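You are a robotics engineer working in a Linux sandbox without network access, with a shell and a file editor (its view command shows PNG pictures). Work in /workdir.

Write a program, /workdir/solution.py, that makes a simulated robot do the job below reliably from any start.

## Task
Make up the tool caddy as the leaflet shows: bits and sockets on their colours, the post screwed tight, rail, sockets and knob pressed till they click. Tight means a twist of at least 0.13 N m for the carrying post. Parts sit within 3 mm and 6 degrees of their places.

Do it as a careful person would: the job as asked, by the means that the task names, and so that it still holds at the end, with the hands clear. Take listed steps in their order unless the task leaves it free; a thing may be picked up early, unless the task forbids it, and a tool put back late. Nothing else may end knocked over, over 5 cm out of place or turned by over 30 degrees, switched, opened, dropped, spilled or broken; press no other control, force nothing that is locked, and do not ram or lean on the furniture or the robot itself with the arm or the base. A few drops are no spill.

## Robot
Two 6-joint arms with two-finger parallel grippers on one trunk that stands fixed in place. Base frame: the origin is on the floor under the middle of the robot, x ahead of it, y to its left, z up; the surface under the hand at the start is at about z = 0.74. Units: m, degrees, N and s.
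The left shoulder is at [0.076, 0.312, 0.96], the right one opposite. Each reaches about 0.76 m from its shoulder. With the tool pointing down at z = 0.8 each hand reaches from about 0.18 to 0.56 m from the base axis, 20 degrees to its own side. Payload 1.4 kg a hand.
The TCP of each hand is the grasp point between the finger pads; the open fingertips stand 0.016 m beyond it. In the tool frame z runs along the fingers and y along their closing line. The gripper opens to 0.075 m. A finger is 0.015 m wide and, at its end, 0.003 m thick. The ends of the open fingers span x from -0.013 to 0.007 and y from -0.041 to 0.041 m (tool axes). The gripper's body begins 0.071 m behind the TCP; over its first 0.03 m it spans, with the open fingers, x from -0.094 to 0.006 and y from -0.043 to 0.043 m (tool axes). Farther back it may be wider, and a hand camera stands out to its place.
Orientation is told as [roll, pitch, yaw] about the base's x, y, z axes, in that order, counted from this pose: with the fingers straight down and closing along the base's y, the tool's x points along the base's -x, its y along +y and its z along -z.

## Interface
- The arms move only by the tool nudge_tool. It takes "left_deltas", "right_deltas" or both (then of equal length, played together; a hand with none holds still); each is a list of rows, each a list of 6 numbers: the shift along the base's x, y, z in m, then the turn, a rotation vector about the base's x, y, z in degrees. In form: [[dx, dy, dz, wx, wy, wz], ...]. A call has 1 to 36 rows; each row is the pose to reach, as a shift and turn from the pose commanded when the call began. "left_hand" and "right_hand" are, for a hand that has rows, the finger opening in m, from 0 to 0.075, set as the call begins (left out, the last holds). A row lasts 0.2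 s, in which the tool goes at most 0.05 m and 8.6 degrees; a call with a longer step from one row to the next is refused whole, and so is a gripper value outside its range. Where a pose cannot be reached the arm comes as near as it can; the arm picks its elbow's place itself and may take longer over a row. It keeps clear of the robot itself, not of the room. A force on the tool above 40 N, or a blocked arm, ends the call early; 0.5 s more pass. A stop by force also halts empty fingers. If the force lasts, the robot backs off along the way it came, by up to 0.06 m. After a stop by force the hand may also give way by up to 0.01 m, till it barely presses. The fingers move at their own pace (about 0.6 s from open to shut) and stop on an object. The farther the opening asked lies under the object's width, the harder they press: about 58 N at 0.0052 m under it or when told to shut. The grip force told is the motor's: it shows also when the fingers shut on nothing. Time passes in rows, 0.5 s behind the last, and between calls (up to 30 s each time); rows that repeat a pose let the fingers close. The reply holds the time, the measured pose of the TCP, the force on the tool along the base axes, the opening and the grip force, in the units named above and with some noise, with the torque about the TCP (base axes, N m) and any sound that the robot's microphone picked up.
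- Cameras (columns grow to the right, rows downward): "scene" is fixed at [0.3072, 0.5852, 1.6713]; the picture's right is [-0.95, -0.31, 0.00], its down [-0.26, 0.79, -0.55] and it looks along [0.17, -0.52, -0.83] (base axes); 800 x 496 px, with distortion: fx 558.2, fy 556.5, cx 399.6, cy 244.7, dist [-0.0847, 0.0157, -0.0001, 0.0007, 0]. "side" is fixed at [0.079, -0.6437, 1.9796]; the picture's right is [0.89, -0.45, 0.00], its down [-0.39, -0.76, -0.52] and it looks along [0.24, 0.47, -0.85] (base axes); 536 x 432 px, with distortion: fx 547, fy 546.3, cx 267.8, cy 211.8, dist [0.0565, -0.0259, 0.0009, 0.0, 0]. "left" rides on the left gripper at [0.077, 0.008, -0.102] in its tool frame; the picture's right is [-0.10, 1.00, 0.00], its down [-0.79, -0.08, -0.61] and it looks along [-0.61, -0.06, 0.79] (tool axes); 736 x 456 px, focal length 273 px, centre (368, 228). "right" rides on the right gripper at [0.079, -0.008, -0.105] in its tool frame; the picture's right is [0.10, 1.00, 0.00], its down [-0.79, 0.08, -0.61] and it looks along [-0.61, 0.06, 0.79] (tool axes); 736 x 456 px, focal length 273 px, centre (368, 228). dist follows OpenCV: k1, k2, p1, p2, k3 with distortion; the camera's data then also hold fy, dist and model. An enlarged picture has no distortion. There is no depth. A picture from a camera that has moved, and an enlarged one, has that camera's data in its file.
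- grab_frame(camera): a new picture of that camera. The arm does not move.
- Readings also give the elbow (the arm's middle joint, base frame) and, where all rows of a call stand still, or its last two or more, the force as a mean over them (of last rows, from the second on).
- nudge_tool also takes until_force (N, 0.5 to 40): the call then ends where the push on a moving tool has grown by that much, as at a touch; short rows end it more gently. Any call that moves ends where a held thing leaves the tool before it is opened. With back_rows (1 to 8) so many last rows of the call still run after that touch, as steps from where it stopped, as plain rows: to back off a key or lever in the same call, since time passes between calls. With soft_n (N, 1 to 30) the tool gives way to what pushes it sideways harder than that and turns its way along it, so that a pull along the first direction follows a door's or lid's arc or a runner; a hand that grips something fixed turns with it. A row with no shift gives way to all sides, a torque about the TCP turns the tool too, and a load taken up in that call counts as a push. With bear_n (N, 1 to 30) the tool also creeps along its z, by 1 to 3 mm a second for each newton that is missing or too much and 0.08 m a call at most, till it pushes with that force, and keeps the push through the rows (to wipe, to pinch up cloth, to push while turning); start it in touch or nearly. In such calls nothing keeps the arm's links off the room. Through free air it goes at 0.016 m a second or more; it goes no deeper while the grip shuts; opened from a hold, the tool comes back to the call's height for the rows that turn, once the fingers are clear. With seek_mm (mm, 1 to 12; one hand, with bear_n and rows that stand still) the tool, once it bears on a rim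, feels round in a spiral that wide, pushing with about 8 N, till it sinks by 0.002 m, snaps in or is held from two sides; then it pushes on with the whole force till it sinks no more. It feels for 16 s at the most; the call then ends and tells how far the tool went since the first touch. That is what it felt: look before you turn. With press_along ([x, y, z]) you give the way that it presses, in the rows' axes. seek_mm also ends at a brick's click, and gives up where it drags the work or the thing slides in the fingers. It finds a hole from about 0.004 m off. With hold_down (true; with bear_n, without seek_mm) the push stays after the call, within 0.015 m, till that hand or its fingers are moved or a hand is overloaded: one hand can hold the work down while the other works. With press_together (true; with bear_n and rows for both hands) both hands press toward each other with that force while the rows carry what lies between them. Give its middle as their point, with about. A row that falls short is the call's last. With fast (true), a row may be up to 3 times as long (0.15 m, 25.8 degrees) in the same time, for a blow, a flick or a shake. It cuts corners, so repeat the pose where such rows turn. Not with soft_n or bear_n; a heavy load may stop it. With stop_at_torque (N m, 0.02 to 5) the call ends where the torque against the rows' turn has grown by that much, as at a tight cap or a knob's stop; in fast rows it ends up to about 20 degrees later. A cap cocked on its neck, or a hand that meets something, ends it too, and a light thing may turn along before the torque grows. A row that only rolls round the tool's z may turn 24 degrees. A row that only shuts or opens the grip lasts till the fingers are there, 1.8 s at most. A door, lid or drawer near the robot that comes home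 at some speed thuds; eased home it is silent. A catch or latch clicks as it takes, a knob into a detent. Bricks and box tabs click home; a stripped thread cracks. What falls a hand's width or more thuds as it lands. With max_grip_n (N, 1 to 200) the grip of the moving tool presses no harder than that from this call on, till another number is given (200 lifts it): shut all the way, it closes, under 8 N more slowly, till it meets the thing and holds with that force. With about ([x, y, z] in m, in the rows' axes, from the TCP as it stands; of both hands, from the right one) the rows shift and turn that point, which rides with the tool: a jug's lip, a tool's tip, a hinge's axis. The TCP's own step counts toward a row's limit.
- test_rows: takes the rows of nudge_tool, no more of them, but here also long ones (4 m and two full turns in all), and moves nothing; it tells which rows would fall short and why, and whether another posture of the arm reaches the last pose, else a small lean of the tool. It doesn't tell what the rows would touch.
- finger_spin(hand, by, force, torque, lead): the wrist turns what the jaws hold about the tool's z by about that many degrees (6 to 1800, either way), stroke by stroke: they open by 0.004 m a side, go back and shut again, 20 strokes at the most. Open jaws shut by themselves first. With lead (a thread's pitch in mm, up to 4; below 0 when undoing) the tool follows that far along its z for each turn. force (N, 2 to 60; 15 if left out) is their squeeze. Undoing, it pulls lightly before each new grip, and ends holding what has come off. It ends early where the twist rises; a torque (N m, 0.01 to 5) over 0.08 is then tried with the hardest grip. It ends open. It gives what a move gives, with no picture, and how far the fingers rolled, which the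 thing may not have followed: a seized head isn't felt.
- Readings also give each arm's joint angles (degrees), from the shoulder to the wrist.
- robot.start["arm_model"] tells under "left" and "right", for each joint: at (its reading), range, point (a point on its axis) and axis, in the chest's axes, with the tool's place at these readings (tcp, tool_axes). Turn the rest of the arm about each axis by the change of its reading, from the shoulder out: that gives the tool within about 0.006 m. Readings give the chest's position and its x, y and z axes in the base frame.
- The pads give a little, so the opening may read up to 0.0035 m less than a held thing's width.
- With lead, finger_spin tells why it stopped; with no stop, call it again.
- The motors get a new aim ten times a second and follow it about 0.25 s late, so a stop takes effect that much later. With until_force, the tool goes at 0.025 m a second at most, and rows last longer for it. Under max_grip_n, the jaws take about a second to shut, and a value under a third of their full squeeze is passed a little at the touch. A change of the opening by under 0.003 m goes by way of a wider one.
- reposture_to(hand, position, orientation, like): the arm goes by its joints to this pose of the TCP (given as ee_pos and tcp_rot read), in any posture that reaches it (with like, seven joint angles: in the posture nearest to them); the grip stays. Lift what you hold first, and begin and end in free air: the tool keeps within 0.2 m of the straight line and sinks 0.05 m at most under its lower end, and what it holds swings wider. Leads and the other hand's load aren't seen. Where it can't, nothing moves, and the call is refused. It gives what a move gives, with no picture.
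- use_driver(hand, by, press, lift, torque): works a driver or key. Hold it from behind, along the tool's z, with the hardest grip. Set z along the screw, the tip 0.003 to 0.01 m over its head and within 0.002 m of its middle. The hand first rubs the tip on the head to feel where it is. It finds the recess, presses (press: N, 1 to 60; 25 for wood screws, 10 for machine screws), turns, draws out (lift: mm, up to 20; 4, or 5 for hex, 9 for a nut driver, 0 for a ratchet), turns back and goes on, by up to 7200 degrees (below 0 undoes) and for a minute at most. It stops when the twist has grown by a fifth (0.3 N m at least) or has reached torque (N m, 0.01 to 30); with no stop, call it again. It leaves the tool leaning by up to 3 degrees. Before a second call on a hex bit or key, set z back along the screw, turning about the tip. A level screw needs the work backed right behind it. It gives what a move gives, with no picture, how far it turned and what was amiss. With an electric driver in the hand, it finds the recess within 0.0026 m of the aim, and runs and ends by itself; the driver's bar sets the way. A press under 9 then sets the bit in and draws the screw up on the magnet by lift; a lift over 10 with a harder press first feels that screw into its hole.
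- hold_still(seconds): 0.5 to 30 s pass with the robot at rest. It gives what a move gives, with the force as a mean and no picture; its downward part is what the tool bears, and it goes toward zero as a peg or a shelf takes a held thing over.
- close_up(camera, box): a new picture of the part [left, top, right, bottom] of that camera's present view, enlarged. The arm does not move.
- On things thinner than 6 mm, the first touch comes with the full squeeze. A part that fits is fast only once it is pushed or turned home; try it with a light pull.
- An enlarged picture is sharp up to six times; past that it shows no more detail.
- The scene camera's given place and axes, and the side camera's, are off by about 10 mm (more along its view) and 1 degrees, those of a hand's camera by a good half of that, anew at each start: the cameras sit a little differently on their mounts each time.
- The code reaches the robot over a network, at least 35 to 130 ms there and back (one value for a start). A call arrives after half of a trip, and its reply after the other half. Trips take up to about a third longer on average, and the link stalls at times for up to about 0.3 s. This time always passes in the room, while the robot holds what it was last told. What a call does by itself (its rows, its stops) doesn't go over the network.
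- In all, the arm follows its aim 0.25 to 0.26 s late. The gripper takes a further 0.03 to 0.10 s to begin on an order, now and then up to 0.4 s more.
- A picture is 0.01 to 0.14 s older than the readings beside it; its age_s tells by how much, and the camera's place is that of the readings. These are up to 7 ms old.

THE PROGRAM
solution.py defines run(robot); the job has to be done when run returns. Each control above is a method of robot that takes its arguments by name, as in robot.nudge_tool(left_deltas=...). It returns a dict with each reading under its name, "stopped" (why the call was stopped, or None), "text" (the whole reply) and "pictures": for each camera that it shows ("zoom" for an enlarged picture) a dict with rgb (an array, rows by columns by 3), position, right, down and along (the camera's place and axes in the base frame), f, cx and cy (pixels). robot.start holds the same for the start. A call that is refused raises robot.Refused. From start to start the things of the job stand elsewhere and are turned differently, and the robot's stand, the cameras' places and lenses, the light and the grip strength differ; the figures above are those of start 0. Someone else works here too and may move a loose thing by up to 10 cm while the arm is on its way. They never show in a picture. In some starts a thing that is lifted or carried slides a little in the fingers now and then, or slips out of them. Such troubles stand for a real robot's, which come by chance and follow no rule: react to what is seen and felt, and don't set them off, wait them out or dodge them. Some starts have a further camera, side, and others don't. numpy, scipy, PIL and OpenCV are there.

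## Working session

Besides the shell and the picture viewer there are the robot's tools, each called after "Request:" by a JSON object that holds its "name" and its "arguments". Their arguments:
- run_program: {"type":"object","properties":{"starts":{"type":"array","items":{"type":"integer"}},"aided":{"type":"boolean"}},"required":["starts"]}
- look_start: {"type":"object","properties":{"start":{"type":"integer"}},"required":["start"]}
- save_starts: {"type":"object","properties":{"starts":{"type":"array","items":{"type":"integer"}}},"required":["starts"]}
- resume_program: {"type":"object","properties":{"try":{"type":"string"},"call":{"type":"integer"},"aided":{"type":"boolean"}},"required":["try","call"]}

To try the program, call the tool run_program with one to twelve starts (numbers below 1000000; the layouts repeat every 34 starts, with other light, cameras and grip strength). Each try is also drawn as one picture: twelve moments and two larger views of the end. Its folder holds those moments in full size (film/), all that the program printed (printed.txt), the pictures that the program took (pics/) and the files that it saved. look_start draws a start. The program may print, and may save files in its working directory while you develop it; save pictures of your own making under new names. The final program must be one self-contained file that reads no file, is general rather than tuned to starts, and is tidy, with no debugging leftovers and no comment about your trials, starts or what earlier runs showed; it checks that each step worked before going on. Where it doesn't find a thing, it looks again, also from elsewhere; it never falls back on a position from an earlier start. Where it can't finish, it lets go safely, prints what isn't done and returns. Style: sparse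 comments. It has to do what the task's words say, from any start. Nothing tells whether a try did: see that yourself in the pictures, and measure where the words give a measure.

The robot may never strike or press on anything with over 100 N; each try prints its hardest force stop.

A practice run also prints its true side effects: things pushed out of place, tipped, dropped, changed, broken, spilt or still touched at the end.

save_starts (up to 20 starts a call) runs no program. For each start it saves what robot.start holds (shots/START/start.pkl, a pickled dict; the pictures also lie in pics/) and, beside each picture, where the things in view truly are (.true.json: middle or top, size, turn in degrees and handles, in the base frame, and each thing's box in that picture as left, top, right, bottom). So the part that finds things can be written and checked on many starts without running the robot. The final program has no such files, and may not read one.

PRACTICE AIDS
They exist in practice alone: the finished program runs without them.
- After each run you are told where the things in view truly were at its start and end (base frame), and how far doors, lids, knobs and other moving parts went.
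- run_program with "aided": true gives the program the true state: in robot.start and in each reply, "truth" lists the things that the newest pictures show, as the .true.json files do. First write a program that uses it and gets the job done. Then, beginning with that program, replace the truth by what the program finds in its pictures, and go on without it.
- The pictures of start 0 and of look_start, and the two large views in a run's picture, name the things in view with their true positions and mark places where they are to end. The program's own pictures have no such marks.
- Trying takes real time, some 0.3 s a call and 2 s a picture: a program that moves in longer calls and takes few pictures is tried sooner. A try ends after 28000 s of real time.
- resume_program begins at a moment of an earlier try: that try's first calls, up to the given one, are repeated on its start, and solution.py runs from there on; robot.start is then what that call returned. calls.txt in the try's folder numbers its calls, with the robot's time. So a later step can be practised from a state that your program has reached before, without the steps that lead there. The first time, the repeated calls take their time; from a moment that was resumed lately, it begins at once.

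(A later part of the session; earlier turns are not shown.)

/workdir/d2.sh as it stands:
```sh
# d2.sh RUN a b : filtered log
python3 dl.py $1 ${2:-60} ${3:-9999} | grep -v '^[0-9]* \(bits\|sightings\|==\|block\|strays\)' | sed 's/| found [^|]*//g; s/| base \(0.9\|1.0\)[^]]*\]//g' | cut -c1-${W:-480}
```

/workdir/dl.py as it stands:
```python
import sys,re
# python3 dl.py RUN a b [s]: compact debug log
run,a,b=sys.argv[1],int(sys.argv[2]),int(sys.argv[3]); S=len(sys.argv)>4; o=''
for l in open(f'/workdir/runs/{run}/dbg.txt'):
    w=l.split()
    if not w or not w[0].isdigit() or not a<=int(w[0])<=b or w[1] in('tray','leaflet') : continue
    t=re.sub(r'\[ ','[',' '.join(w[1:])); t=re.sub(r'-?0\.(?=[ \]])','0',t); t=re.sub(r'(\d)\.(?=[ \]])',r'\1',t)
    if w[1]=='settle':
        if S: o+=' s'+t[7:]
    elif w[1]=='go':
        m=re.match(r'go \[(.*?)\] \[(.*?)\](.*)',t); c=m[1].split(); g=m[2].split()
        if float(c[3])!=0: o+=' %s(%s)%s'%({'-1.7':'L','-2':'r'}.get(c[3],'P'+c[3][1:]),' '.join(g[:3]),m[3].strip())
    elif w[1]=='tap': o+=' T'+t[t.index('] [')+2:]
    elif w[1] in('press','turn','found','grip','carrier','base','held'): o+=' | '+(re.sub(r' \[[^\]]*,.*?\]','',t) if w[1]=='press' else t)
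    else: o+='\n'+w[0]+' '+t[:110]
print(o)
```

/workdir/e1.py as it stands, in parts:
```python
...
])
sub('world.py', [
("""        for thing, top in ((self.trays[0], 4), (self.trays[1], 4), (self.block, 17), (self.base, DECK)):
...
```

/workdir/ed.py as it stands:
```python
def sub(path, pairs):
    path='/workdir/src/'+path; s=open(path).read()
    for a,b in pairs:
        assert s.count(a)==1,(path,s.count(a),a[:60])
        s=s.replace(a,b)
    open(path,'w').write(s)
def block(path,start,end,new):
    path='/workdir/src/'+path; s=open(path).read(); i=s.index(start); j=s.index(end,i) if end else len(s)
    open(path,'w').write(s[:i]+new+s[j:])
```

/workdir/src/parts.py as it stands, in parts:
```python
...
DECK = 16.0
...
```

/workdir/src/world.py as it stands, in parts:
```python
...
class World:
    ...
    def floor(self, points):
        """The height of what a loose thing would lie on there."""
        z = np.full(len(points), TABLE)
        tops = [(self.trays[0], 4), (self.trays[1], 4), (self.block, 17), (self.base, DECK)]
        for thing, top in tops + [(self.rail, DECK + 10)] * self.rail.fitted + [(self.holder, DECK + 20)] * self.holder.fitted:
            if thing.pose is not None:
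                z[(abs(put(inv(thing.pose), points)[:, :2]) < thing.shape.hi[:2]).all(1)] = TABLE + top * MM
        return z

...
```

Request:
{"name": "run_program", "arguments": {"starts": [122,123,124,125,126,127,128,129,130,131,132,133], "aided": true}}

```text
start 122: the program ran to its end; ended at 670 s after 402 calls; force stops 0; side effects: none; picture: runs/033_start122/film.png
truly, at the start (base frame, m): caddy base middle [0.518, -0.072, 0.757], turned -90.0 degrees; bit holder middle [0.557, 0.231, 0.754], turned -99.0 degrees; red ringed bit middle [0.437, 0.206, 0.769], turned -99.0 degrees; orange ringed bit middle [0.487, 0.235, 0.769], turned -99.0 degrees; yellow ringed bit middle [0.454, 0.313, 0.769], turned -99.0 degrees; green ringed bit middle [0.493, 0.27, 0.769], turned -99.0 degrees; blue ringed bit middle [0.482, 0.199, 0.769], turned -99.0 degrees; purple ringed bit middle [0.448, 0.277, 0.769], turned -99.0 degrees; white ringed bit middle [0.498, 0.306, 0.769], turned -99.0 degrees; black ringed bit middle [0.443, 0.242, 0.769], turned -99.0 degrees; pocket level middle [0.669, -0.119, 0.751], turned -50.0 degrees; bit driver middle [0.288, -0.296, 0.753], turned 15.0 degrees; socket rail middle [0.518, -0.269, 0.753], turned 0.0 degrees; red ringed socket middle [0.434, -0.444, 0.758], turned -144.0 degrees; orange ringed socket middle [0.325, -0.496, 0.754], turned -47.0 degrees; yellow ringed socket middle [0.543, -0.432, 0.758], turned -88.0 degrees
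truly, at the end (base frame, m): caddy base middle [0.442, -0.089, 0.757], turned -90.0 degrees; bit holder middle [0.557, 0.231, 0.754], turned -99.0 degrees; red ringed bit middle [0.437, 0.206, 0.769], turned -99.0 degrees; orange ringed bit middle [0.487, 0.235, 0.769], turned -99.0 degrees; yellow ringed bit middle [0.454, 0.313, 0.769], turned -99.0 degrees; green ringed bit middle [0.493, 0.27, 0.769], turned -99.0 degrees; blue ringed bit middle [0.482, 0.199, 0.769], turned -99.0 degrees; purple ringed bit middle [0.448, 0.277, 0.769], turned -99.0 degrees; white ringed bit middle [0.498, 0.306, 0.769], turned -99.0 degrees; black ringed bit middle [0.443, 0.242, 0.769], turned -99.0 degrees; pocket level middle [0.47, -0.016, 0.767], turned -90.0 degrees; bit driver middle [0.511, -0.09, 0.769], turned -180.0 degrees; socket rail middle [0.368, -0.481, 0.749], turned 120.0 degrees; red ringed socket middle [0.434, -0.444, 0.758], turned -144.0 degrees; orange ringed socket middle [0.325, -0.496, 0.754], turned -47.0 degrees; yellow ringed socket middle [0.543, -0.432, 0.758], turned -88.0 degrees
rail: the arm does not get there
rail: it has slid in the fingers
Stopping: can't multiply sequence by non-int of type 'numpy.bool'
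Not done: rail, red socket, orange socket, yellow socket, green socket, blue socket, purple socket, holder, red bit, orange bit, yellow bit, green bit, blue bit, purple bit, white bit, black bit

start 123: the program ran to its end; ended at 1503 s after 945 calls; force stops 0; side effects: none; picture: runs/033_start123/film.png
truly, at the start (base frame, m): caddy base middle [0.516, 0.017, 0.757], turned -91.0 degrees; bit holder middle [0.569, 0.306, 0.754], turned -99.0 degrees; red ringed bit middle [0.448, 0.282, 0.769], turned -99.0 degrees; orange ringed bit middle [0.499, 0.31, 0.769], turned -99.0 degrees; yellow ringed bit middle [0.465, 0.388, 0.769], turned -99.0 degrees; green ringed bit middle [0.504, 0.346, 0.769], turned -99.0 degrees; blue ringed bit middle [0.493, 0.275, 0.769], turned -99.0 degrees; purple ringed bit middle [0.46, 0.353, 0.769], turned -99.0 degrees; white ringed bit middle [0.51, 0.381, 0.769], turned -99.0 degrees; black ringed bit middle [0.454, 0.317, 0.769], turned -99.0 degrees; pocket level middle [0.362, 0.216, 0.751], turned -86.0 degrees; bit driver middle [0.518, -0.321, 0.757], turned -90.0 degrees; socket rail middle [0.306, 0.091, 0.749], turned 91.0 degrees; red ringed socket middle [0.358, -0.111, 0.754], turned 119.0 degrees; orange ringed socket middle [0.682, -0.198, 0.754], turned -151.0 degrees; yellow ringed socket middle [0.293, -0.263, 0.754], turned -6.0 degrees
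truly, at the end (base frame, m): caddy base middle [0.443, 0.063, 0.757], turned -91.0 degrees; bit holder middle [0.38, 0.065, 0.766], turned -91.0 degrees; red ringed bit middle [0.382, 0.143, 0.785], turned -81.0 degrees; orange ringed bit middle [0.381, 0.12, 0.785], turned 99.0 degrees; yellow ringed bit middle [0.381, 0.098, 0.785], turned 99.0 degrees; green ringed bit middle [0.38, 0.076, 0.785], turned 88.0 degrees; blue ringed bit middle [0.38, 0.054, 0.785], turned 108.0 degrees; purple ringed bit middle [0.38, 0.032, 0.785], turned 88.0 degrees; white ringed bit middle [0.379, 0.01, 0.785], turned 68.0 degrees; black ringed bit middle [0.379, -0.012, 0.785], turned 178.0 degrees; pocket level middle [0.473, 0.135, 0.767], turned -91.0 degrees; bit driver middle [0.512, 0.063, 0.769], turned 179.0 degrees; socket rail middle [0.429, 0.064, 0.766], turned -91.0 degrees; red ringed socket middle [0.431, 0.154, 0.78], turned -102.0 degrees; orange ringed socket middle [0.43, 0.118, 0.78], turned -123.0 degrees; yellow ringed socket middle [0.429, 0.082, 0.78], turned 142.0 degrees
knob: it touches too early
yellow socket: it does not go in
purple bit: it does not go in
The caddy is made up.

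start 124: the program ran to its end; ended at 327 s after 228 calls; force stops 16, the hardest at 40 N; side effects: none; picture: runs/033_start124/film.png
truly, at the start (base frame, m): caddy base middle [0.506, 0.035, 0.757], turned -91.0 degrees; bit holder middle [0.58, 0.335, 0.754], turned -89.0 degrees; red ringed bit middle [0.466, 0.29, 0.769], turned -89.0 degrees; orange ringed bit middle [0.51, 0.327, 0.769], turned -89.0 degrees; yellow ringed bit middle [0.464, 0.398, 0.769], turned -89.0 degrees; green ringed bit middle [0.509, 0.363, 0.769], turned -89.0 degrees; blue ringed bit middle [0.511, 0.291, 0.769], turned -89.0 degrees; purple ringed bit middle [0.465, 0.362, 0.769], turned -89.0 degrees; white ringed bit middle [0.509, 0.399, 0.769], turned -89.0 degrees; black ringed bit middle [0.465, 0.326, 0.769], turned -89.0 degrees; pocket level middle [0.349, 0.302, 0.751], turned 126.0 degrees; bit driver middle [0.588, -0.423, 0.753], turned -101.0 degrees; socket rail middle [0.521, -0.16, 0.753], turned 0.0 degrees; red ringed socket middle [0.635, -0.194, 0.758], turned 92.0 degrees; orange ringed socket middle [0.419, -0.312, 0.758], turned 110.0 degrees; yellow ringed socket middle [0.516, -0.293, 0.758], turned -116.0 degrees
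truly, at the end (base frame, m): caddy base middle [0.426, 0.06, 0.757], turned -91.0 degrees; bit holder middle [0.58, 0.335, 0.754], turned -89.0 degrees; red ringed bit middle [0.466, 0.29, 0.769], turned -89.0 degrees; orange ringed bit middle [0.51, 0.327, 0.769], turned -89.0 degrees; yellow ringed bit middle [0.464, 0.398, 0.769], turned -89.0 degrees; green ringed bit middle [0.509, 0.363, 0.769], turned -89.0 degrees; blue ringed bit middle [0.511, 0.291, 0.769], turned -89.0 degrees; purple ringed bit middle [0.465, 0.362, 0.769], turned -89.0 degrees; white ringed bit middle [0.509, 0.399, 0.769], turned -89.0 degrees; black ringed bit middle [0.465, 0.326, 0.769], turned -89.0 degrees; pocket level middle [0.456, 0.132, 0.767], turned 89.0 degrees; bit driver middle [0.588, -0.423, 0.753], turned -101.0 degrees; socket rail middle [0.521, -0.16, 0.753], turned 0.0 degrees; red ringed socket middle [0.635, -0.194, 0.758], turned 92.0 degrees; orange ringed socket middle [0.419, -0.312, 0.758], turned 110.0 degrees; yellow ringed socket middle [0.516, -0.293, 0.758], turned -116.0 degrees
l passed its limit at 40 N (the readings are from after the stop); the commanded pose is now the measured one
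driver: stopped in row 3 (right hand): the force on the tool passed its limit at 40 N (the readings are from after the stop); the commanded pose is now the measured one
driver: stopped in row 3 (right hand): the force on the tool passed its limit at 40 N (the readings are from after the stop); the commanded pose is now the measured one
driver: stopped in row 3 (right hand): the force on the tool passed its limit at 40 N (the readings are from after the stop); the commanded pose is now the measured one
driver: stopped in row 3 (right hand): the force on the tool passed its limit at 40 N (the readings are from after the stop); the commanded pose is now the measured one
driver: stopped in row 3 (right hand): the force on the tool passed its limit at 40 N (the readings are from after the stop); the commanded pose is now the measured one
driver: stopped in row 3 (right hand): the force on the tool passed its limit at 40 N (the readings are from after the stop); the commanded pose is now the measured one
driver: stopped in row 3 (right hand): the force on the tool passed its limit at 40 N (the readings are from after the stop); the commanded pose is now the measured one
driver: stopped in row 3 (right hand): the force on the tool passed its limit at 40 N (the readings are from after the stop); the commanded pose is now the measured one
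driver: stopped in row 2 (right hand): the force on the tool passed its limit at 40 N (the readings are from after the stop); the commanded pose is now the measured one
driver: stopped in row 2 (right hand): the force on the tool passed its limit at 40 N (the readings are from after the stop); the commanded pose is now the measured one
driver: stopped in row 1 (right hand): the force on the tool passed its limit at 40 N (the readings are from after the stop); the commanded pose is now the measured one
driver: stopped in row 2 (right hand): the force on the tool passed its limit at 40 N (the readings are from after the stop); the commanded pose is now the measured one
driver: stopped in row 1 (right hand): the arm was blocked; the commanded pose is now the measured one
Stopping: the driver cannot be put in place
Not done: driver, post, knob, rail, red socket, orange socket, yellow socket, green socket, blue socket, purple socket, holder, red bit, orange bit, yellow bit, green bit, blue bit, purple bit, white bit, black bit

start 125: the program ran to its end; ended at 1562 s after 993 calls; force stops 0; side effects: none; picture: runs/033_start125/film.png
truly, at the start (base frame, m): caddy base middle [0.518, -0.122, 0.757], turned -90.0 degrees; bit holder middle [0.572, 0.178, 0.754], turned -85.0 degrees; red ringed bit middle [0.461, 0.125, 0.769], turned -85.0 degrees; orange ringed bit middle [0.503, 0.165, 0.769], turned -85.0 degrees; yellow ringed bit middle [0.452, 0.233, 0.769], turned -85.0 degrees; green ringed bit middle [0.5, 0.201, 0.769], turned -85.0 degrees; blue ringed bit middle [0.506, 0.129, 0.769], turned -85.0 degrees; purple ringed bit middle [0.455, 0.197, 0.769], turned -85.0 degrees; white ringed bit middle [0.497, 0.237, 0.769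], turned -85.0 degrees; black ringed bit middle [0.458, 0.161, 0.769], turned -85.0 degrees; pocket level middle [0.337, 0.152, 0.751], turned 8.0 degrees; bit driver middle [0.518, -0.471, 0.757], turned -90.0 degrees; socket rail middle [0.518, -0.319, 0.753], turned 0.0 degrees; red ringed socket middle [0.686, -0.476, 0.754], turned 44.0 degrees; orange ringed socket middle [0.33, -0.422, 0.754], turned 16.0 degrees; yellow ringed socket middle [0.661, -0.247, 0.754], turned 64.0 degrees
truly, at the end (base frame, m): caddy base middle [0.41, -0.101, 0.757], turned -83.0 degrees; bit holder middle [0.347, -0.109, 0.766], turned -83.0 degrees; red ringed bit middle [0.338, -0.032, 0.785], turned -124.0 degrees; orange ringed bit middle [0.341, -0.054, 0.785], turned 147.0 degrees; yellow ringed bit middle [0.343, -0.076, 0.785], turned -143.0 degrees; green ringed bit middle [0.346, -0.098, 0.785], turned -132.0 degrees; blue ringed bit middle [0.349, -0.12, 0.785], turned -152.0 degrees; purple ringed bit middle [0.351, -0.142, 0.785], turned -84.0 degrees; white ringed bit middle [0.354, -0.163, 0.785], turned -163.0 degrees; black ringed bit middle [0.356, -0.185, 0.785], turned -41.0 degrees; pocket level middle [0.428, -0.026, 0.767], turned -83.0 degrees; bit driver middle [0.478, -0.094, 0.769], turned -174.0 degrees; socket rail middle [0.396, -0.103, 0.766], turned -84.0 degrees; red ringed socket middle [0.385, -0.013, 0.78], turned 81.0 degrees; orange ringed socket middle [0.39, -0.049, 0.78], turned 164.0 degrees; yellow ringed socket middle [0.394, -0.085, 0.78], turned -129.0 degrees
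level: it does not go in
red socket: it does not go in
yellow socket: it does not go in
holder: the arm does not get there
holder: the base has shifted
white bit: it is not where it was
white bit: it is not where it was
The caddy is made up.

start 126: the program ran to its end; ended at 1278 s after 806 calls; force stops 0; side effects: none; picture: runs/033_start126/film.png
truly, at the start (base frame, m): caddy base middle [0.518, -0.122, 0.757], turned -90.0 degrees; bit holder middle [0.669, 0.05, 0.75], turned -86.0 degrees; red ringed bit middle [0.433, 0.11, 0.769], turned -90.0 degrees; orange ringed bit middle [0.478, 0.146, 0.769], turned -90.0 degrees; yellow ringed bit middle [0.433, 0.218, 0.769], turned -90.0 degrees; green ringed bit middle [0.478, 0.182, 0.769], turned -90.0 degrees; blue ringed bit middle [0.478, 0.11, 0.769], turned -90.0 degrees; purple ringed bit middle [0.433, 0.182, 0.769], turned -90.0 degrees; white ringed bit middle [0.478, 0.218, 0.769], turned -90.0 degrees; black ringed bit middle [0.433, 0.146, 0.769], turned -90.0 degrees; pocket level middle [0.468, 0.334, 0.751], turned 154.0 degrees; bit driver middle [0.42, -0.536, 0.753], turned 81.0 degrees; socket rail middle [0.518, -0.319, 0.753], turned 0.0 degrees; red ringed socket middle [0.272, -0.402, 0.754], turned 178.0 degrees; orange ringed socket middle [0.366, -0.08, 0.754], turned 134.0 degrees; yellow ringed socket middle [0.656, -0.174, 0.754], turned -167.0 degrees
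truly, at the end (base frame, m): caddy base middle [0.444, -0.102, 0.757], turned -88.0 degrees; bit holder middle [0.381, -0.104, 0.766], turned -88.0 degrees; red ringed bit middle [0.379, -0.028, 0.785], turned -49.0 degrees; orange ringed bit middle [0.379, -0.049, 0.785], turned -157.0 degrees; yellow ringed bit middle [0.38, -0.071, 0.785], turned -169.0 degrees; green ringed bit middle [0.381, -0.094, 0.785], turned -169.0 degrees; blue ringed bit middle [0.382, -0.115, 0.785], turned -174.0 degrees; purple ringed bit middle [0.382, -0.137, 0.785], turned -179.0 degrees; white ringed bit middle [0.383, -0.16, 0.785], turned -47.0 degrees; black ringed bit middle [0.384, -0.181, 0.785], turned -133.0 degrees; pocket level middle [0.47, -0.028, 0.767], turned 92.0 degrees; bit driver middle [0.512, -0.101, 0.769], turned -178.0 degrees; socket rail middle [0.43, -0.102, 0.766], turned -88.0 degrees; red ringed socket middle [0.426, -0.012, 0.78], turned 20.0 degrees; orange ringed socket middle [0.427, -0.048, 0.78], turned 176.0 degrees; yellow ringed socket middle [0.429, -0.084, 0.78], turned 145.0 degrees
holder: it has shifted
black bit: it does not go in
The caddy is made up.

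start 127: the program ran to its end; ended at 1465 s after 942 calls; force stops 0; side effects: none; picture: runs/033_start127/film.png
truly, at the start (base frame, m): caddy base middle [0.488, -0.115, 0.757], turned -90.0 degrees; bit holder middle [0.488, 0.353, 0.75], turned 175.0 degrees; red ringed bit middle [0.433, 0.11, 0.769], turned -90.0 degrees; orange ringed bit middle [0.478, 0.146, 0.769], turned -90.0 degrees; yellow ringed bit middle [0.433, 0.218, 0.769], turned -90.0 degrees; green ringed bit middle [0.478, 0.182, 0.769], turned -90.0 degrees; blue ringed bit middle [0.478, 0.11, 0.769], turned -90.0 degrees; purple ringed bit middle [0.433, 0.182, 0.769], turned -90.0 degrees; white ringed bit middle [0.478, 0.218, 0.769], turned -90.0 degrees; black ringed bit middle [0.433, 0.146, 0.769], turned -90.0 degrees; pocket level middle [0.612, 0.087, 0.755], turned -73.0 degrees; bit driver middle [0.466, -0.53, 0.756], turned -61.0 degrees; socket rail middle [0.518, -0.319, 0.753], turned 0.0 degrees; red ringed socket middle [0.337, -0.445, 0.754], turned -108.0 degrees; orange ringed socket middle [0.356, -0.176, 0.754], turned 122.0 degrees; yellow ringed socket middle [0.622, -0.482, 0.758], turned -139.0 degrees
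truly, at the end (base frame, m): caddy base middle [0.429, -0.099, 0.757], turned -90.0 degrees; bit holder middle [0.367, -0.1, 0.766], turned -90.0 degrees; red ringed bit middle [0.366, -0.023, 0.785], turned -141.0 degrees; orange ringed bit middle [0.367, -0.045, 0.785], turned 131.0 degrees; yellow ringed bit middle [0.366, -0.067, 0.785], turned -149.0 degrees; green ringed bit middle [0.367, -0.09, 0.785], turned -112.0 degrees; blue ringed bit middle [0.367, -0.111, 0.785], turned -129.0 degrees; purple ringed bit middle [0.367, -0.133, 0.785], turned -170.0 degrees; white ringed bit middle [0.367, -0.156, 0.785], turned -121.0 degrees; black ringed bit middle [0.367, -0.177, 0.785], turned -59.0 degrees; pocket level middle [0.457, -0.027, 0.767], turned -89.0 degrees; bit driver middle [0.499, -0.098, 0.769], turned -179.0 degrees; socket rail middle [0.415, -0.1, 0.766], turned -89.0 degrees; red ringed socket middle [0.414, -0.01, 0.78], turned -16.0 degrees; orange ringed socket middle [0.415, -0.046, 0.78], turned 175.0 degrees; yellow ringed socket middle [0.415, -0.081, 0.78], turned -138.0 degrees
level: it is not where it was
purple socket: it does not go in
The caddy is made up.

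start 128: the program ran to its end; ended at 705 s after 437 calls; force stops 0; side effects: none; picture: runs/033_start128/film.png
truly, at the start (base frame, m): caddy base middle [0.568, -0.072, 0.757], turned -90.0 degrees; bit holder middle [0.289, 0.116, 0.75], turned 128.0 degrees; red ringed bit middle [0.504, 0.181, 0.769], turned -91.0 degrees; orange ringed bit middle [0.549, 0.217, 0.769], turned -91.0 degrees; yellow ringed bit middle [0.505, 0.289, 0.769], turned -91.0 degrees; green ringed bit middle [0.55, 0.253, 0.769], turned -91.0 degrees; blue ringed bit middle [0.549, 0.181, 0.769], turned -91.0 degrees; purple ringed bit middle [0.505, 0.253, 0.769], turned -91.0 degrees; white ringed bit middle [0.55, 0.289, 0.769], turned -91.0 degrees; black ringed bit middle [0.505, 0.217, 0.769], turned -91.0 degrees; pocket level middle [0.408, -0.053, 0.751], turned -83.0 degrees; bit driver middle [0.568, -0.421, 0.757], turned -90.0 degrees; socket rail middle [0.568, -0.269, 0.753], turned 0.0 degrees; red ringed socket middle [0.358, -0.389, 0.754], turned 126.0 degrees; orange ringed socket middle [0.744, -0.32, 0.754], turned -153.0 degrees; yellow ringed socket middle [0.54, -0.495, 0.754], turned -65.0 degrees
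truly, at the end (base frame, m): caddy base middle [0.452, -0.102, 0.757], turned -90.0 degrees; bit holder middle [0.289, 0.116, 0.75], turned 128.0 degrees; red ringed bit middle [0.504, 0.181, 0.769], turned -91.0 degrees; orange ringed bit middle [0.549, 0.217, 0.769], turned -91.0 degrees; yellow ringed bit middle [0.505, 0.289, 0.769], turned -91.0 degrees; green ringed bit middle [0.55, 0.253, 0.769], turned -91.0 degrees; blue ringed bit middle [0.549, 0.181, 0.769], turned -91.0 degrees; purple ringed bit middle [0.505, 0.253, 0.769], turned -91.0 degrees; white ringed bit middle [0.55, 0.289, 0.769], turned -91.0 degrees; black ringed bit middle [0.505, 0.217, 0.769], turned -91.0 degrees; pocket level middle [0.48, -0.031, 0.767], turned -90.0 degrees; bit driver middle [0.52, -0.102, 0.769], turned 180.0 degrees; socket rail middle [0.36, -0.484, 0.749], turned 149.0 degrees; red ringed socket middle [0.358, -0.389, 0.754], turned 126.0 degrees; orange ringed socket middle [0.744, -0.32, 0.754], turned -153.0 degrees; yellow ringed socket middle [0.54, -0.495, 0.754], turned -65.0 degrees
base: it is not where it was
rail: it has slid in the fingers
Stopping: can't multiply sequence by non-int of type 'numpy.bool'
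Not done: rail, red socket, orange socket, yellow socket, green socket, blue socket, purple socket, holder, red bit, orange bit, yellow bit, green bit, blue bit, purple bit, white bit, black bit

start 129: the program ran to its end; ended at 770 s after 457 calls; force stops 0; side effects: none; picture: runs/033_start129/film.png
truly, at the start (base frame, m): caddy base middle [0.436, -0.091, 0.757], turned 179.0 degrees; bit holder middle [0.598, 0.153, 0.754], turned -90.0 degrees; red ringed bit middle [0.483, 0.11, 0.769], turned -90.0 degrees; orange ringed bit middle [0.528, 0.146, 0.769], turned -90.0 degrees; yellow ringed bit middle [0.483, 0.218, 0.769], turned -90.0 degrees; green ringed bit middle [0.528, 0.182, 0.769], turned -90.0 degrees; blue ringed bit middle [0.528, 0.11, 0.769], turned -90.0 degrees; purple ringed bit middle [0.483, 0.182, 0.769], turned -90.0 degrees; white ringed bit middle [0.528, 0.218, 0.769], turned -90.0 degrees; black ringed bit middle [0.483, 0.146, 0.769], turned -90.0 degrees; pocket level middle [0.68, -0.074, 0.751], turned -106.0 degrees; bit driver middle [0.539, -0.468, 0.757], turned 97.0 degrees; socket rail middle [0.55, -0.335, 0.753], turned -6.0 degrees; red ringed socket middle [0.351, -0.221, 0.754], turned -54.0 degrees; orange ringed socket middle [0.658, -0.24, 0.754], turned 13.0 degrees; yellow ringed socket middle [0.706, -0.215, 0.754], turned -61.0 degrees
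truly, at the end (base frame, m): caddy base middle [0.435, -0.092, 0.757], turned 179.0 degrees; bit holder middle [0.598, 0.153, 0.754], turned -90.0 degrees; red ringed bit middle [0.483, 0.11, 0.769], turned -90.0 degrees; orange ringed bit middle [0.528, 0.146, 0.769], turned -90.0 degrees; yellow ringed bit middle [0.483, 0.218, 0.769], turned -90.0 degrees; green ringed bit middle [0.528, 0.182, 0.769], turned -90.0 degrees; blue ringed bit middle [0.528, 0.11, 0.769], turned -90.0 degrees; purple ringed bit middle [0.483, 0.182, 0.769], turned -90.0 degrees; white ringed bit middle [0.528, 0.218, 0.769], turned -90.0 degrees; black ringed bit middle [0.483, 0.146, 0.769], turned -90.0 degrees; pocket level middle [0.506, -0.121, 0.767], turned 179.0 degrees; bit driver middle [0.432, -0.161, 0.769], turned 89.0 degrees; socket rail middle [0.436, -0.084, 0.77], turned 179.0 degrees; red ringed socket middle [0.351, -0.221, 0.754], turned -54.0 degrees; orange ringed socket middle [0.658, -0.24, 0.754], turned 13.0 degrees; yellow ringed socket middle [0.706, -0.215, 0.754], turned -61.0 degrees
driver: the fingers did not get round it
Stopping: can't multiply sequence by non-int of type 'numpy.bool'
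Not done: rail, red socket, orange socket, yellow socket, green socket, blue socket, purple socket, holder, red bit, orange bit, yellow bit, green bit, blue bit, purple bit, white bit, black bit

start 130: the program ran to its end; ended at 642 s after 369 calls; force stops 0; side effects: none; picture: runs/033_start130/film.png
truly, at the start (base frame, m): caddy base middle [0.502, -0.117, 0.757], turned -91.0 degrees; bit holder middle [0.312, 0.059, 0.75], turned 114.0 degrees; red ringed bit middle [0.453, 0.144, 0.769], turned -86.0 degrees; orange ringed bit middle [0.495, 0.183, 0.769], turned -86.0 degrees; yellow ringed bit middle [0.446, 0.252, 0.769], turned -86.0 degrees; green ringed bit middle [0.493, 0.219, 0.769], turned -86.0 degrees; blue ringed bit middle [0.498, 0.147, 0.769], turned -86.0 degrees; purple ringed bit middle [0.448, 0.216, 0.769], turned -86.0 degrees; white ringed bit middle [0.49, 0.255, 0.769], turned -86.0 degrees; black ringed bit middle [0.45, 0.18, 0.769], turned -86.0 degrees; pocket level middle [0.702, 0.24, 0.751], turned -146.0 degrees; bit driver middle [0.428, -0.451, 0.758], turned -178.0 degrees; socket rail middle [0.518, -0.319, 0.753], turned 0.0 degrees; red ringed socket middle [0.615, -0.402, 0.758], turned -65.0 degrees; orange ringed socket middle [0.567, -0.572, 0.754], turned 79.0 degrees; yellow ringed socket middle [0.548, -0.36, 0.758], turned -54.0 degrees
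truly, at the end (base frame, m): caddy base middle [0.447, -0.112, 0.757], turned -89.0 degrees; bit holder middle [0.421, 0.35, 0.75], turned 178.0 degrees; red ringed bit middle [0.453, 0.144, 0.769], turned -86.0 degrees; orange ringed bit middle [0.495, 0.183, 0.769], turned -86.0 degrees; yellow ringed bit middle [0.445, 0.252, 0.769], turned -86.0 degrees; green ringed bit middle [0.493, 0.219, 0.769], turned -86.0 degrees; blue ringed bit middle [0.498, 0.147, 0.769], turned -86.0 degrees; purple ringed bit middle [0.448, 0.216, 0.769], turned -86.0 degrees; white ringed bit middle [0.49, 0.255, 0.769], turned -86.0 degrees; black ringed bit middle [0.45, 0.18, 0.769], turned -86.0 degrees; pocket level middle [0.473, -0.039, 0.767], turned 91.0 degrees; bit driver middle [0.516, -0.111, 0.769], turned -179.0 degrees; socket rail middle [0.518, -0.319, 0.753], turned 0.0 degrees; red ringed socket middle [0.615, -0.402, 0.758], turned -65.0 degrees; orange ringed socket middle [0.567, -0.572, 0.754], turned 79.0 degrees; yellow ringed socket middle [0.548, -0.36, 0.758], turned -54.0 degrees
knob: it is not where it was
Stopping: can't multiply sequence by non-int of type 'numpy.bool'
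Not done: knob, rail, red socket, orange socket, yellow socket, green socket, blue socket, purple socket, holder, red bit, orange bit, yellow bit, green bit, blue bit, purple bit, white bit, black bit

start 131: the program ran to its end; ended at 711 s after 454 calls; force stops 0; side effects: none; picture: runs/033_start131/film.png
truly, at the start (base frame, m): caddy base middle [0.518, 0.028, 0.757], turned -90.0 degrees; bit holder middle [0.629, 0.275, 0.754], turned 84.0 degrees; red ringed bit middle [0.453, 0.251, 0.769], turned -90.0 degrees; orange ringed bit middle [0.498, 0.287, 0.769], turned -90.0 degrees; yellow ringed bit middle [0.453, 0.359, 0.769], turned -90.0 degrees; green ringed bit middle [0.498, 0.323, 0.769], turned -90.0 degrees; blue ringed bit middle [0.498, 0.251, 0.769], turned -90.0 degrees; purple ringed bit middle [0.453, 0.323, 0.769], turned -90.0 degrees; white ringed bit middle [0.498, 0.359, 0.769], turned -90.0 degrees; black ringed bit middle [0.453, 0.287, 0.769], turned -90.0 degrees; pocket level middle [0.541, 0.455, 0.751], turned 161.0 degrees; bit driver middle [0.557, -0.325, 0.758], turned -84.0 degrees; socket rail middle [0.524, -0.202, 0.753], turned -5.0 degrees; red ringed socket middle [0.458, -0.256, 0.758], turned -127.0 degrees; orange ringed socket middle [0.338, 0.095, 0.754], turned -124.0 degrees; yellow ringed socket middle [0.382, -0.026, 0.754], turned 154.0 degrees
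truly, at the end (base frame, m): caddy base middle [0.4, 0.036, 0.757], turned -90.0 degrees; bit holder middle [0.629, 0.275, 0.754], turned 84.0 degrees; red ringed bit middle [0.453, 0.251, 0.769], turned -90.0 degrees; orange ringed bit middle [0.498, 0.287, 0.769], turned -90.0 degrees; yellow ringed bit middle [0.453, 0.359, 0.769], turned -90.0 degrees; green ringed bit middle [0.498, 0.323, 0.769], turned -90.0 degrees; blue ringed bit middle [0.498, 0.251, 0.769], turned -90.0 degrees; purple ringed bit middle [0.453, 0.323, 0.769], turned -90.0 degrees; white ringed bit middle [0.498, 0.359, 0.769], turned -90.0 degrees; black ringed bit middle [0.453, 0.287, 0.769], turned -90.0 degrees; pocket level middle [0.428, 0.108, 0.767], turned 90.0 degrees; bit driver middle [0.468, 0.037, 0.769], turned -180.0 degrees; socket rail middle [0.358, 0.443, 0.749], turned 0.0 degrees; red ringed socket middle [0.458, -0.256, 0.758], turned -127.0 degrees; orange ringed socket middle [0.382, 0.202, 0.754], turned -84.0 degrees; yellow ringed socket middle [0.264, 0.082, 0.754], turned 174.0 degrees
rail: it has slid in the fingers
Stopping: can't multiply sequence by non-int of type 'numpy.bool'
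Not done: rail, red socket, orange socket, yellow socket, green socket, blue socket, purple socket, holder, red bit, orange bit, yellow bit, green bit, blue bit, purple bit, white bit, black bit

start 132: the program ran to its end; ended at 1190 s after 767 calls; force stops 0; side effects: none; picture: runs/033_start132/film.png
truly, at the start (base frame, m): caddy base middle [0.511, -0.118, 0.757], turned -92.0 degrees; bit holder middle [0.569, 0.166, 0.754], turned -131.0 degrees; red ringed bit middle [0.433, 0.11, 0.769], turned -90.0 degrees; orange ringed bit middle [0.478, 0.146, 0.769], turned -90.0 degrees; yellow ringed bit middle [0.433, 0.218, 0.769], turned -90.0 degrees; green ringed bit middle [0.478, 0.182, 0.769], turned -90.0 degrees; blue ringed bit middle [0.478, 0.11, 0.769], turned -90.0 degrees; purple ringed bit middle [0.433, 0.182, 0.769], turned -90.0 degrees; white ringed bit middle [0.478, 0.218, 0.769], turned -90.0 degrees; black ringed bit middle [0.433, 0.146, 0.769], turned -90.0 degrees; pocket level middle [0.547, 0.34, 0.751], turned 118.0 degrees; bit driver middle [0.518, -0.471, 0.757], turned -90.0 degrees; socket rail middle [0.358, -0.438, 0.749], turned 93.0 degrees; red ringed socket middle [0.654, -0.185, 0.754], turned -164.0 degrees; orange ringed socket middle [0.419, -0.293, 0.758], turned -148.0 degrees; yellow ringed socket middle [0.752, -0.353, 0.754], turned -134.0 degrees
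truly, at the end (base frame, m): caddy base middle [0.451, -0.125, 0.757], turned -93.0 degrees; bit holder middle [0.389, -0.122, 0.766], turned -92.0 degrees; red ringed bit middle [0.392, -0.045, 0.785], turned 128.0 degrees; orange ringed bit middle [0.391, -0.067, 0.785], turned -172.0 degrees; yellow ringed bit middle [0.39, -0.089, 0.785], turned -161.0 degrees; green ringed bit middle [0.389, -0.111, 0.785], turned -162.0 degrees; blue ringed bit middle [0.388, -0.133, 0.785], turned 178.0 degrees; purple ringed bit middle [0.387, -0.155, 0.785], turned -55.0 degrees; white ringed bit middle [0.386, -0.177, 0.785], turned -102.0 degrees; black ringed bit middle [0.386, -0.199, 0.785], turned -47.0 degrees; pocket level middle [0.481, -0.054, 0.767], turned 88.0 degrees; bit driver middle [0.52, -0.129, 0.769], turned 178.0 degrees; socket rail middle [0.437, -0.124, 0.766], turned -92.0 degrees; red ringed socket middle [0.441, -0.034, 0.78], turned -156.0 degrees; orange ringed socket middle [0.439, -0.07, 0.78], turned -9.0 degrees; yellow ringed socket middle [0.438, -0.106, 0.78], turned -126.0 degrees
level: it lands too high
driver: it is not where it was
The caddy is made up.

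start 133: the program ran to its end; ended at 988 s after 616 calls; force stops 0; side effects: none; picture: runs/033_start133/film.png
truly, at the start (base frame, m): caddy base middle [0.522, 0.035, 0.757], turned -87.0 degrees; bit holder middle [0.689, 0.381, 0.75], turned 96.0 degrees; red ringed bit middle [0.464, 0.274, 0.769], turned -85.0 degrees; orange ringed bit middle [0.506, 0.314, 0.769], turned -85.0 degrees; yellow ringed bit middle [0.455, 0.382, 0.769], turned -85.0 degrees; green ringed bit middle [0.503, 0.35, 0.769], turned -85.0 degrees; blue ringed bit middle [0.509, 0.278, 0.769], turned -85.0 degrees; purple ringed bit middle [0.458, 0.346, 0.769], turned -85.0 degrees; white ringed bit middle [0.5, 0.386, 0.769], turned -85.0 degrees; black ringed bit middle [0.461, 0.31, 0.769], turned -85.0 degrees; pocket level middle [0.473, 0.221, 0.755], turned -168.0 degrees; bit driver middle [0.518, -0.321, 0.757], turned -90.0 degrees; socket rail middle [0.518, -0.169, 0.753], turned 0.0 degrees; red ringed socket middle [0.538, -0.279, 0.758], turned 89.0 degrees; orange ringed socket middle [0.381, 0.058, 0.754], turned -100.0 degrees; yellow ringed socket middle [0.341, -0.395, 0.754], turned -42.0 degrees
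truly, at the end (base frame, m): caddy base middle [0.42, 0.051, 0.757], turned -87.0 degrees; bit holder middle [0.689, 0.381, 0.75], turned 96.0 degrees; red ringed bit middle [0.464, 0.274, 0.769], turned -85.0 degrees; orange ringed bit middle [0.506, 0.314, 0.769], turned -85.0 degrees; yellow ringed bit middle [0.455, 0.382, 0.769], turned -85.0 degrees; green ringed bit middle [0.503, 0.35, 0.769], turned -85.0 degrees; blue ringed bit middle [0.509, 0.278, 0.769], turned -85.0 degrees; purple ringed bit middle [0.458, 0.346, 0.769], turned -85.0 degrees; white ringed bit middle [0.5, 0.386, 0.769], turned -85.0 degrees; black ringed bit middle [0.461, 0.31, 0.769], turned -85.0 degrees; pocket level middle [0.443, 0.125, 0.767], turned 93.0 degrees; bit driver middle [0.488, 0.056, 0.769], turned -177.0 degrees; socket rail middle [0.356, 0.444, 0.749], turned 31.0 degrees; red ringed socket middle [0.538, -0.279, 0.758], turned 89.0 degrees; orange ringed socket middle [0.386, 0.206, 0.754], turned -80.0 degrees; yellow ringed socket middle [0.341, -0.395, 0.754], turned -42.0 degrees
driver: it is not where it was
rail: it has slid in the fingers
Stopping: can't multiply sequence by non-int of type 'numpy.bool'
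Not done: rail, red socket, orange socket, yellow socket, green socket, blue socket, purple socket, holder, red bit, orange bit, yellow bit, green bit, blue bit, purple bit, white bit, black bit
```

```bash
cd /workdir && python3 - <<'E'
from ed import *
sub('world.py', [("""        tops = [(self.trays[0], 4), (self.trays[1], 4), (self.block, 17), (self.base, DECK)]
        for thing, top in tops + [(self.rail, DECK + 10)] * self.rail.fitted + [(self.holder, DECK + 20)] * self.holder.fitted:
            if thing.pose is not None:
""", """        for thing, top in zip((*self.trays, self.block, self.base, self.rail, self.holder), (4, 4, 17, DECK, DECK + 10, DECK + 20)):
            if thing.pose is not None and (thing.fitted or thing not in self.parts):
""")])
E
W=420 bash d2.sh 033_start124 60 215 | head -20; grep -n "stop\|relax" runs/033_start124/dbg.txt | head -12 | cut -c1-200
```

```text
125 drag [-0.08 0.03] ['purple socket']
125 take purple socket right -2.9 staging tilt 0 [0.303 -0.048 0.741]
127 sight 0.79 [-1.9 -1.2 -0.3 0 0 0 ] | grip 25.2 of 26.0 [0.1 -0.8 1.7 0.1 0.1 -0.2] | held 0.90 189 [-0.6 0.3 -0.5 0 0.1 0 ]
135 tip 0.3 P1(0.7 -0.4 0.1)
142 drag [-0.08 0.03] []
142 take base left -0.6 staging tilt 0 [0.487 0.019 0.74 ]  | grip 31.3 of 31.0 [-1.2 0.8 0.1 -0.2 -0.2 -0.1] 
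161 take level left -0.8 final tilt 2 [0.338 0.293 0.742]
163 sight 0.82 [-1.5 -2.4 -1.5 0 -0.2 -0.2] | grip 15.1 of 16.0 [0.8 0.8 -0.4 0 -0.3 -0.1] | held 0.98 80 [-0.8 -0.8 0.4 -0.6 0.4 -0.1]
174 tip -0.6  L(6.2 -3.1 8.3) P4(-1.7 0.9 -1) 
181 seated level 0.92 [-0.4 0.6 1.4 -0.3 0.6 -0.2]
181 take driver right -4.7 staging tilt 8 [0.558 -0.444 0.74 ]
184 still moving
186 sight 0.27 [-1.1 1.2 0.8 0 -0.1 0.8]
186 TROUBLE driver it is not where it was
188 stop stopped in row 9 (right hand): the force on the tool passed its limit at 40 N (the reading
189 relax [3.9 -6.3 12.5 1.6 0.3 -0.4] None
189 TROUBLE driver stopped in row 9 (right hand): the force on the tool passed its limit at 40 N (the readings are
190 stop stopped in row 3 (right hand): the force on the tool passed its limit at 40 N (the reading
191 relax [3.8 -6.5 10.3 2.2 0.5 -0.5] None
68: 188 stop stopped in row 9 (right hand): the force on the tool passed its limit at 40 N (the reading
69: 189 relax [ 3.9 -6.3 12.5  1.6  0.3 -0.4] None
70: 189 TROUBLE driver stopped in row 9 (right hand): the force on the tool passed its limit at 40 N (the readings are from after the stop); the commanded pose is now the measured one
71: 190 stop stopped in row 3 (right hand): the force on the tool passed its limit at 40 N (the reading
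72: 191 relax [ 3.8 -6.5 10.3  2.2  0.5 -0.5] None
73: 191 TROUBLE driver stopped in row 3 (right hand): the force on the tool passed its limit at 40 N (the readings are from after the stop); the commanded pose is now the measured one
74: 193 stop stopped in row 2 (right hand): the force on the tool passed its limit at 40 N (the reading
75: 194 relax [  7.7 -14.2  20.    3.7   0.6  -1. ] None
76: 194 TROUBLE driver stopped in row 2 (right hand): the force on the tool passed its limit at 40 N (the readings are from after the stop); the commanded pose is now the measured one
77: 196 stop stopped in row 3 (right hand): the force on the tool passed its limit at 40 N (the reading
78: 197 relax [ 4.4 -8.6 18.5  2.8  0.3 -0.7] None
79: 197 TROUBLE driver stopped in row 3 (right hand): the force on the tool passed its limit at 40 N (the readings are from after the stop); the commanded pose is now the measured one
```

```bash
cd /workdir && for s in 122 128 131 133 129; do echo == $s; W=400 bash d2.sh 033_start$s | grep -A3 "take rail" | grep -v "^--" | grep -v "STOP\|Trace" | cut -c1-400; done
```

```text
== 122
312 take rail right -5.6 staging tilt 8 [0.51 -0.269 0.744]
315 sight 0.78 [-0.4 -0.2 0.1 0.1 -0.1 0.2] | grip 22.9 of 24.0 [0.2 -0.1 0.5 -0.1 0.1 0 ] | held 0.91 216 [-0.3 0 0.1 -0.1 0 0.1]
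325 tip -0.4 P1(0.7 -1.1 2.4)
332 take rail right -2.3 final tilt 8 [0.3 0.121 0.74 ]
337 sight 0.78 [-1.3 0.6 0.6 -0.2 0.3 -0.2] | grip 23.1 of 24.0 [0 -0.5 -0.6 -0.1 0 0.1]
349 short [-0.0274 -0.0194 -0.0639 -0.0437 0.1822 -0.043 ]
350 relax [-0.2 -1.4 -3 0.5 0.4 -0.2] None
== 128
330 take rail right -5.7 staging tilt 8 [0.551 -0.266 0.744]
333 sight 0.76 [0.5 -0.4 0.5 0 0 0 ] | grip 23.4 of 24.0 [0.3 -0.5 0.8 0.1 0.1 -0.1] | held 0.95 155 [-0.2 0.1 0.9 0 0.1 0 ]
346 tip 0.8 P1(-1.3 1.2 1.6)
352 take rail right -1.7 final tilt 8 [0.338 -0.481 0.74 ]
355 sight 0.68 [0.4 -1.4 1 -0.1 0.4 -0.5] | grip 23.0 of 24.0 [-1 0.5 -0.3 -0.1 0 -0.2] | held first 0.32 | held 0.84 160 [0.6 -0.2 12.3 -0.1 -18.2 -0.3]
366 tip 0.8
366 TROUBLE rail it has slid in the fingers | held 0.96 159 [0.2 0.1 0.4 -0.1 -0.1 0.1]
== 131
368 take rail right -7.3 staging tilt 23 [0.518 -0.206 0.745]
371 sight 0.51 [-0.6 -0.1 -0.5 0 0.5 -0.2] | grip 22.7 of 24.0 [1.6 -0.5 1.2 0.1 0.3 0.2] | held 0.96 160 [0.5 0.1 -0.7 0.2 -0.3 0.1]
383 tip 0.1 P1(-0.3 0.2 2.8) P1(-0.4 -0.1 2.1)
391 take rail left -2.3 final tilt 8 [0.28 0.2 0.74]
395 sight 0.65 [2.7 -1.1 0 -0.2 0 0.3] | grip 23.5 of 24.0 [1.1 1 0.1 -0.2 0.2 -0.1] | held first 0.26 | held 0.91 183 [-0.4 -0.1 10.3 -0.1 19.1 -0.3]
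405 tip -0.4
405 TROUBLE rail it has slid in the fingers
== 133
508 take rail right -6.2 staging tilt 16 [0.507 -0.176 0.744]
511 sight 0.73 [0.1 -1.3 0.4 0.1 0 -0.3] | grip 23.1 of 24.0 [0.4 -0.3 0.9 0.1 0 0 ] | held 0.95 182 [-0.5 0 0.6 0 0 -0.1]
524 tip 0.0 P1(0 -0.3 2.3)
530 take rail left -2.3 final tilt 8 [0.28 0.18 0.74]
534 sight 0.74 [0.5 -0.6 -0.3 0 -0.2 -0.3] | grip 23.2 of 24.0 [0.3 0.1 -1.5 0.1 0.1 0.2] | held first 0.31 | held 0.90 170 [-0.3 0.1 14.3 0.1 25.3 0 ]
545 tip -0.2
545 TROUBLE rail it has slid in the fingers | held 0.98 167 [0.6 -0.2 -0.6 -0.1 -0.3 0.1]
== 129
333 take rail right -9.6 staging tilt 8 [0.544 -0.35 0.742]
337 sight 0.73 [-1.4 4.8 1 0.1 -0.4 0.2] | grip 22.8 of 24.0 [-0.2 0.5 1.4 0.1 -0.3 0 ] | held 0.95 168 [-0.8 -0.1 0.8 0.1 0.2 0 ]
348 tip -0.9 P1(2.4 0.3 1.9)
355 take rail right -4.1 final tilt 16 [0.341 -0.502 0.74 ]
357 sight 0.52 [-0.6 -1.3 0.5 0 0.1 -0.1] | grip 7.7 of 8.8 [0.6 -0.5 -0.2 0 0.3 0.3] | held first 0.65 | held 0.68 120 [-1.3 -0.2 -1.7 -0.1 2.7 0.1] | base 0.89 203 [-1.9 -0.8 1.3 -0.5 -0.2 0.3] L(1.1 -0.8 7.9) r(0.5 0.8 3.5) P4(0.6 -0.3 1.7) P8(1.2 0.8 0.4) P12(1.5 -0.3 -0.2) P16(1.9 0.3 -0.9) P21(2.3 -0.3 -1.8) | base first 0.44 | base 0.58 144 [0.5 0.3 1.4 -0.1 -0.2 -0.1]
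381 seated rail 0.19 [0.2 5.1 -2.2 0.1 -0.3 0 ]
394 find base 0.91 [-0.1 0.7 0.1 0.2 0.2 0 ]
```

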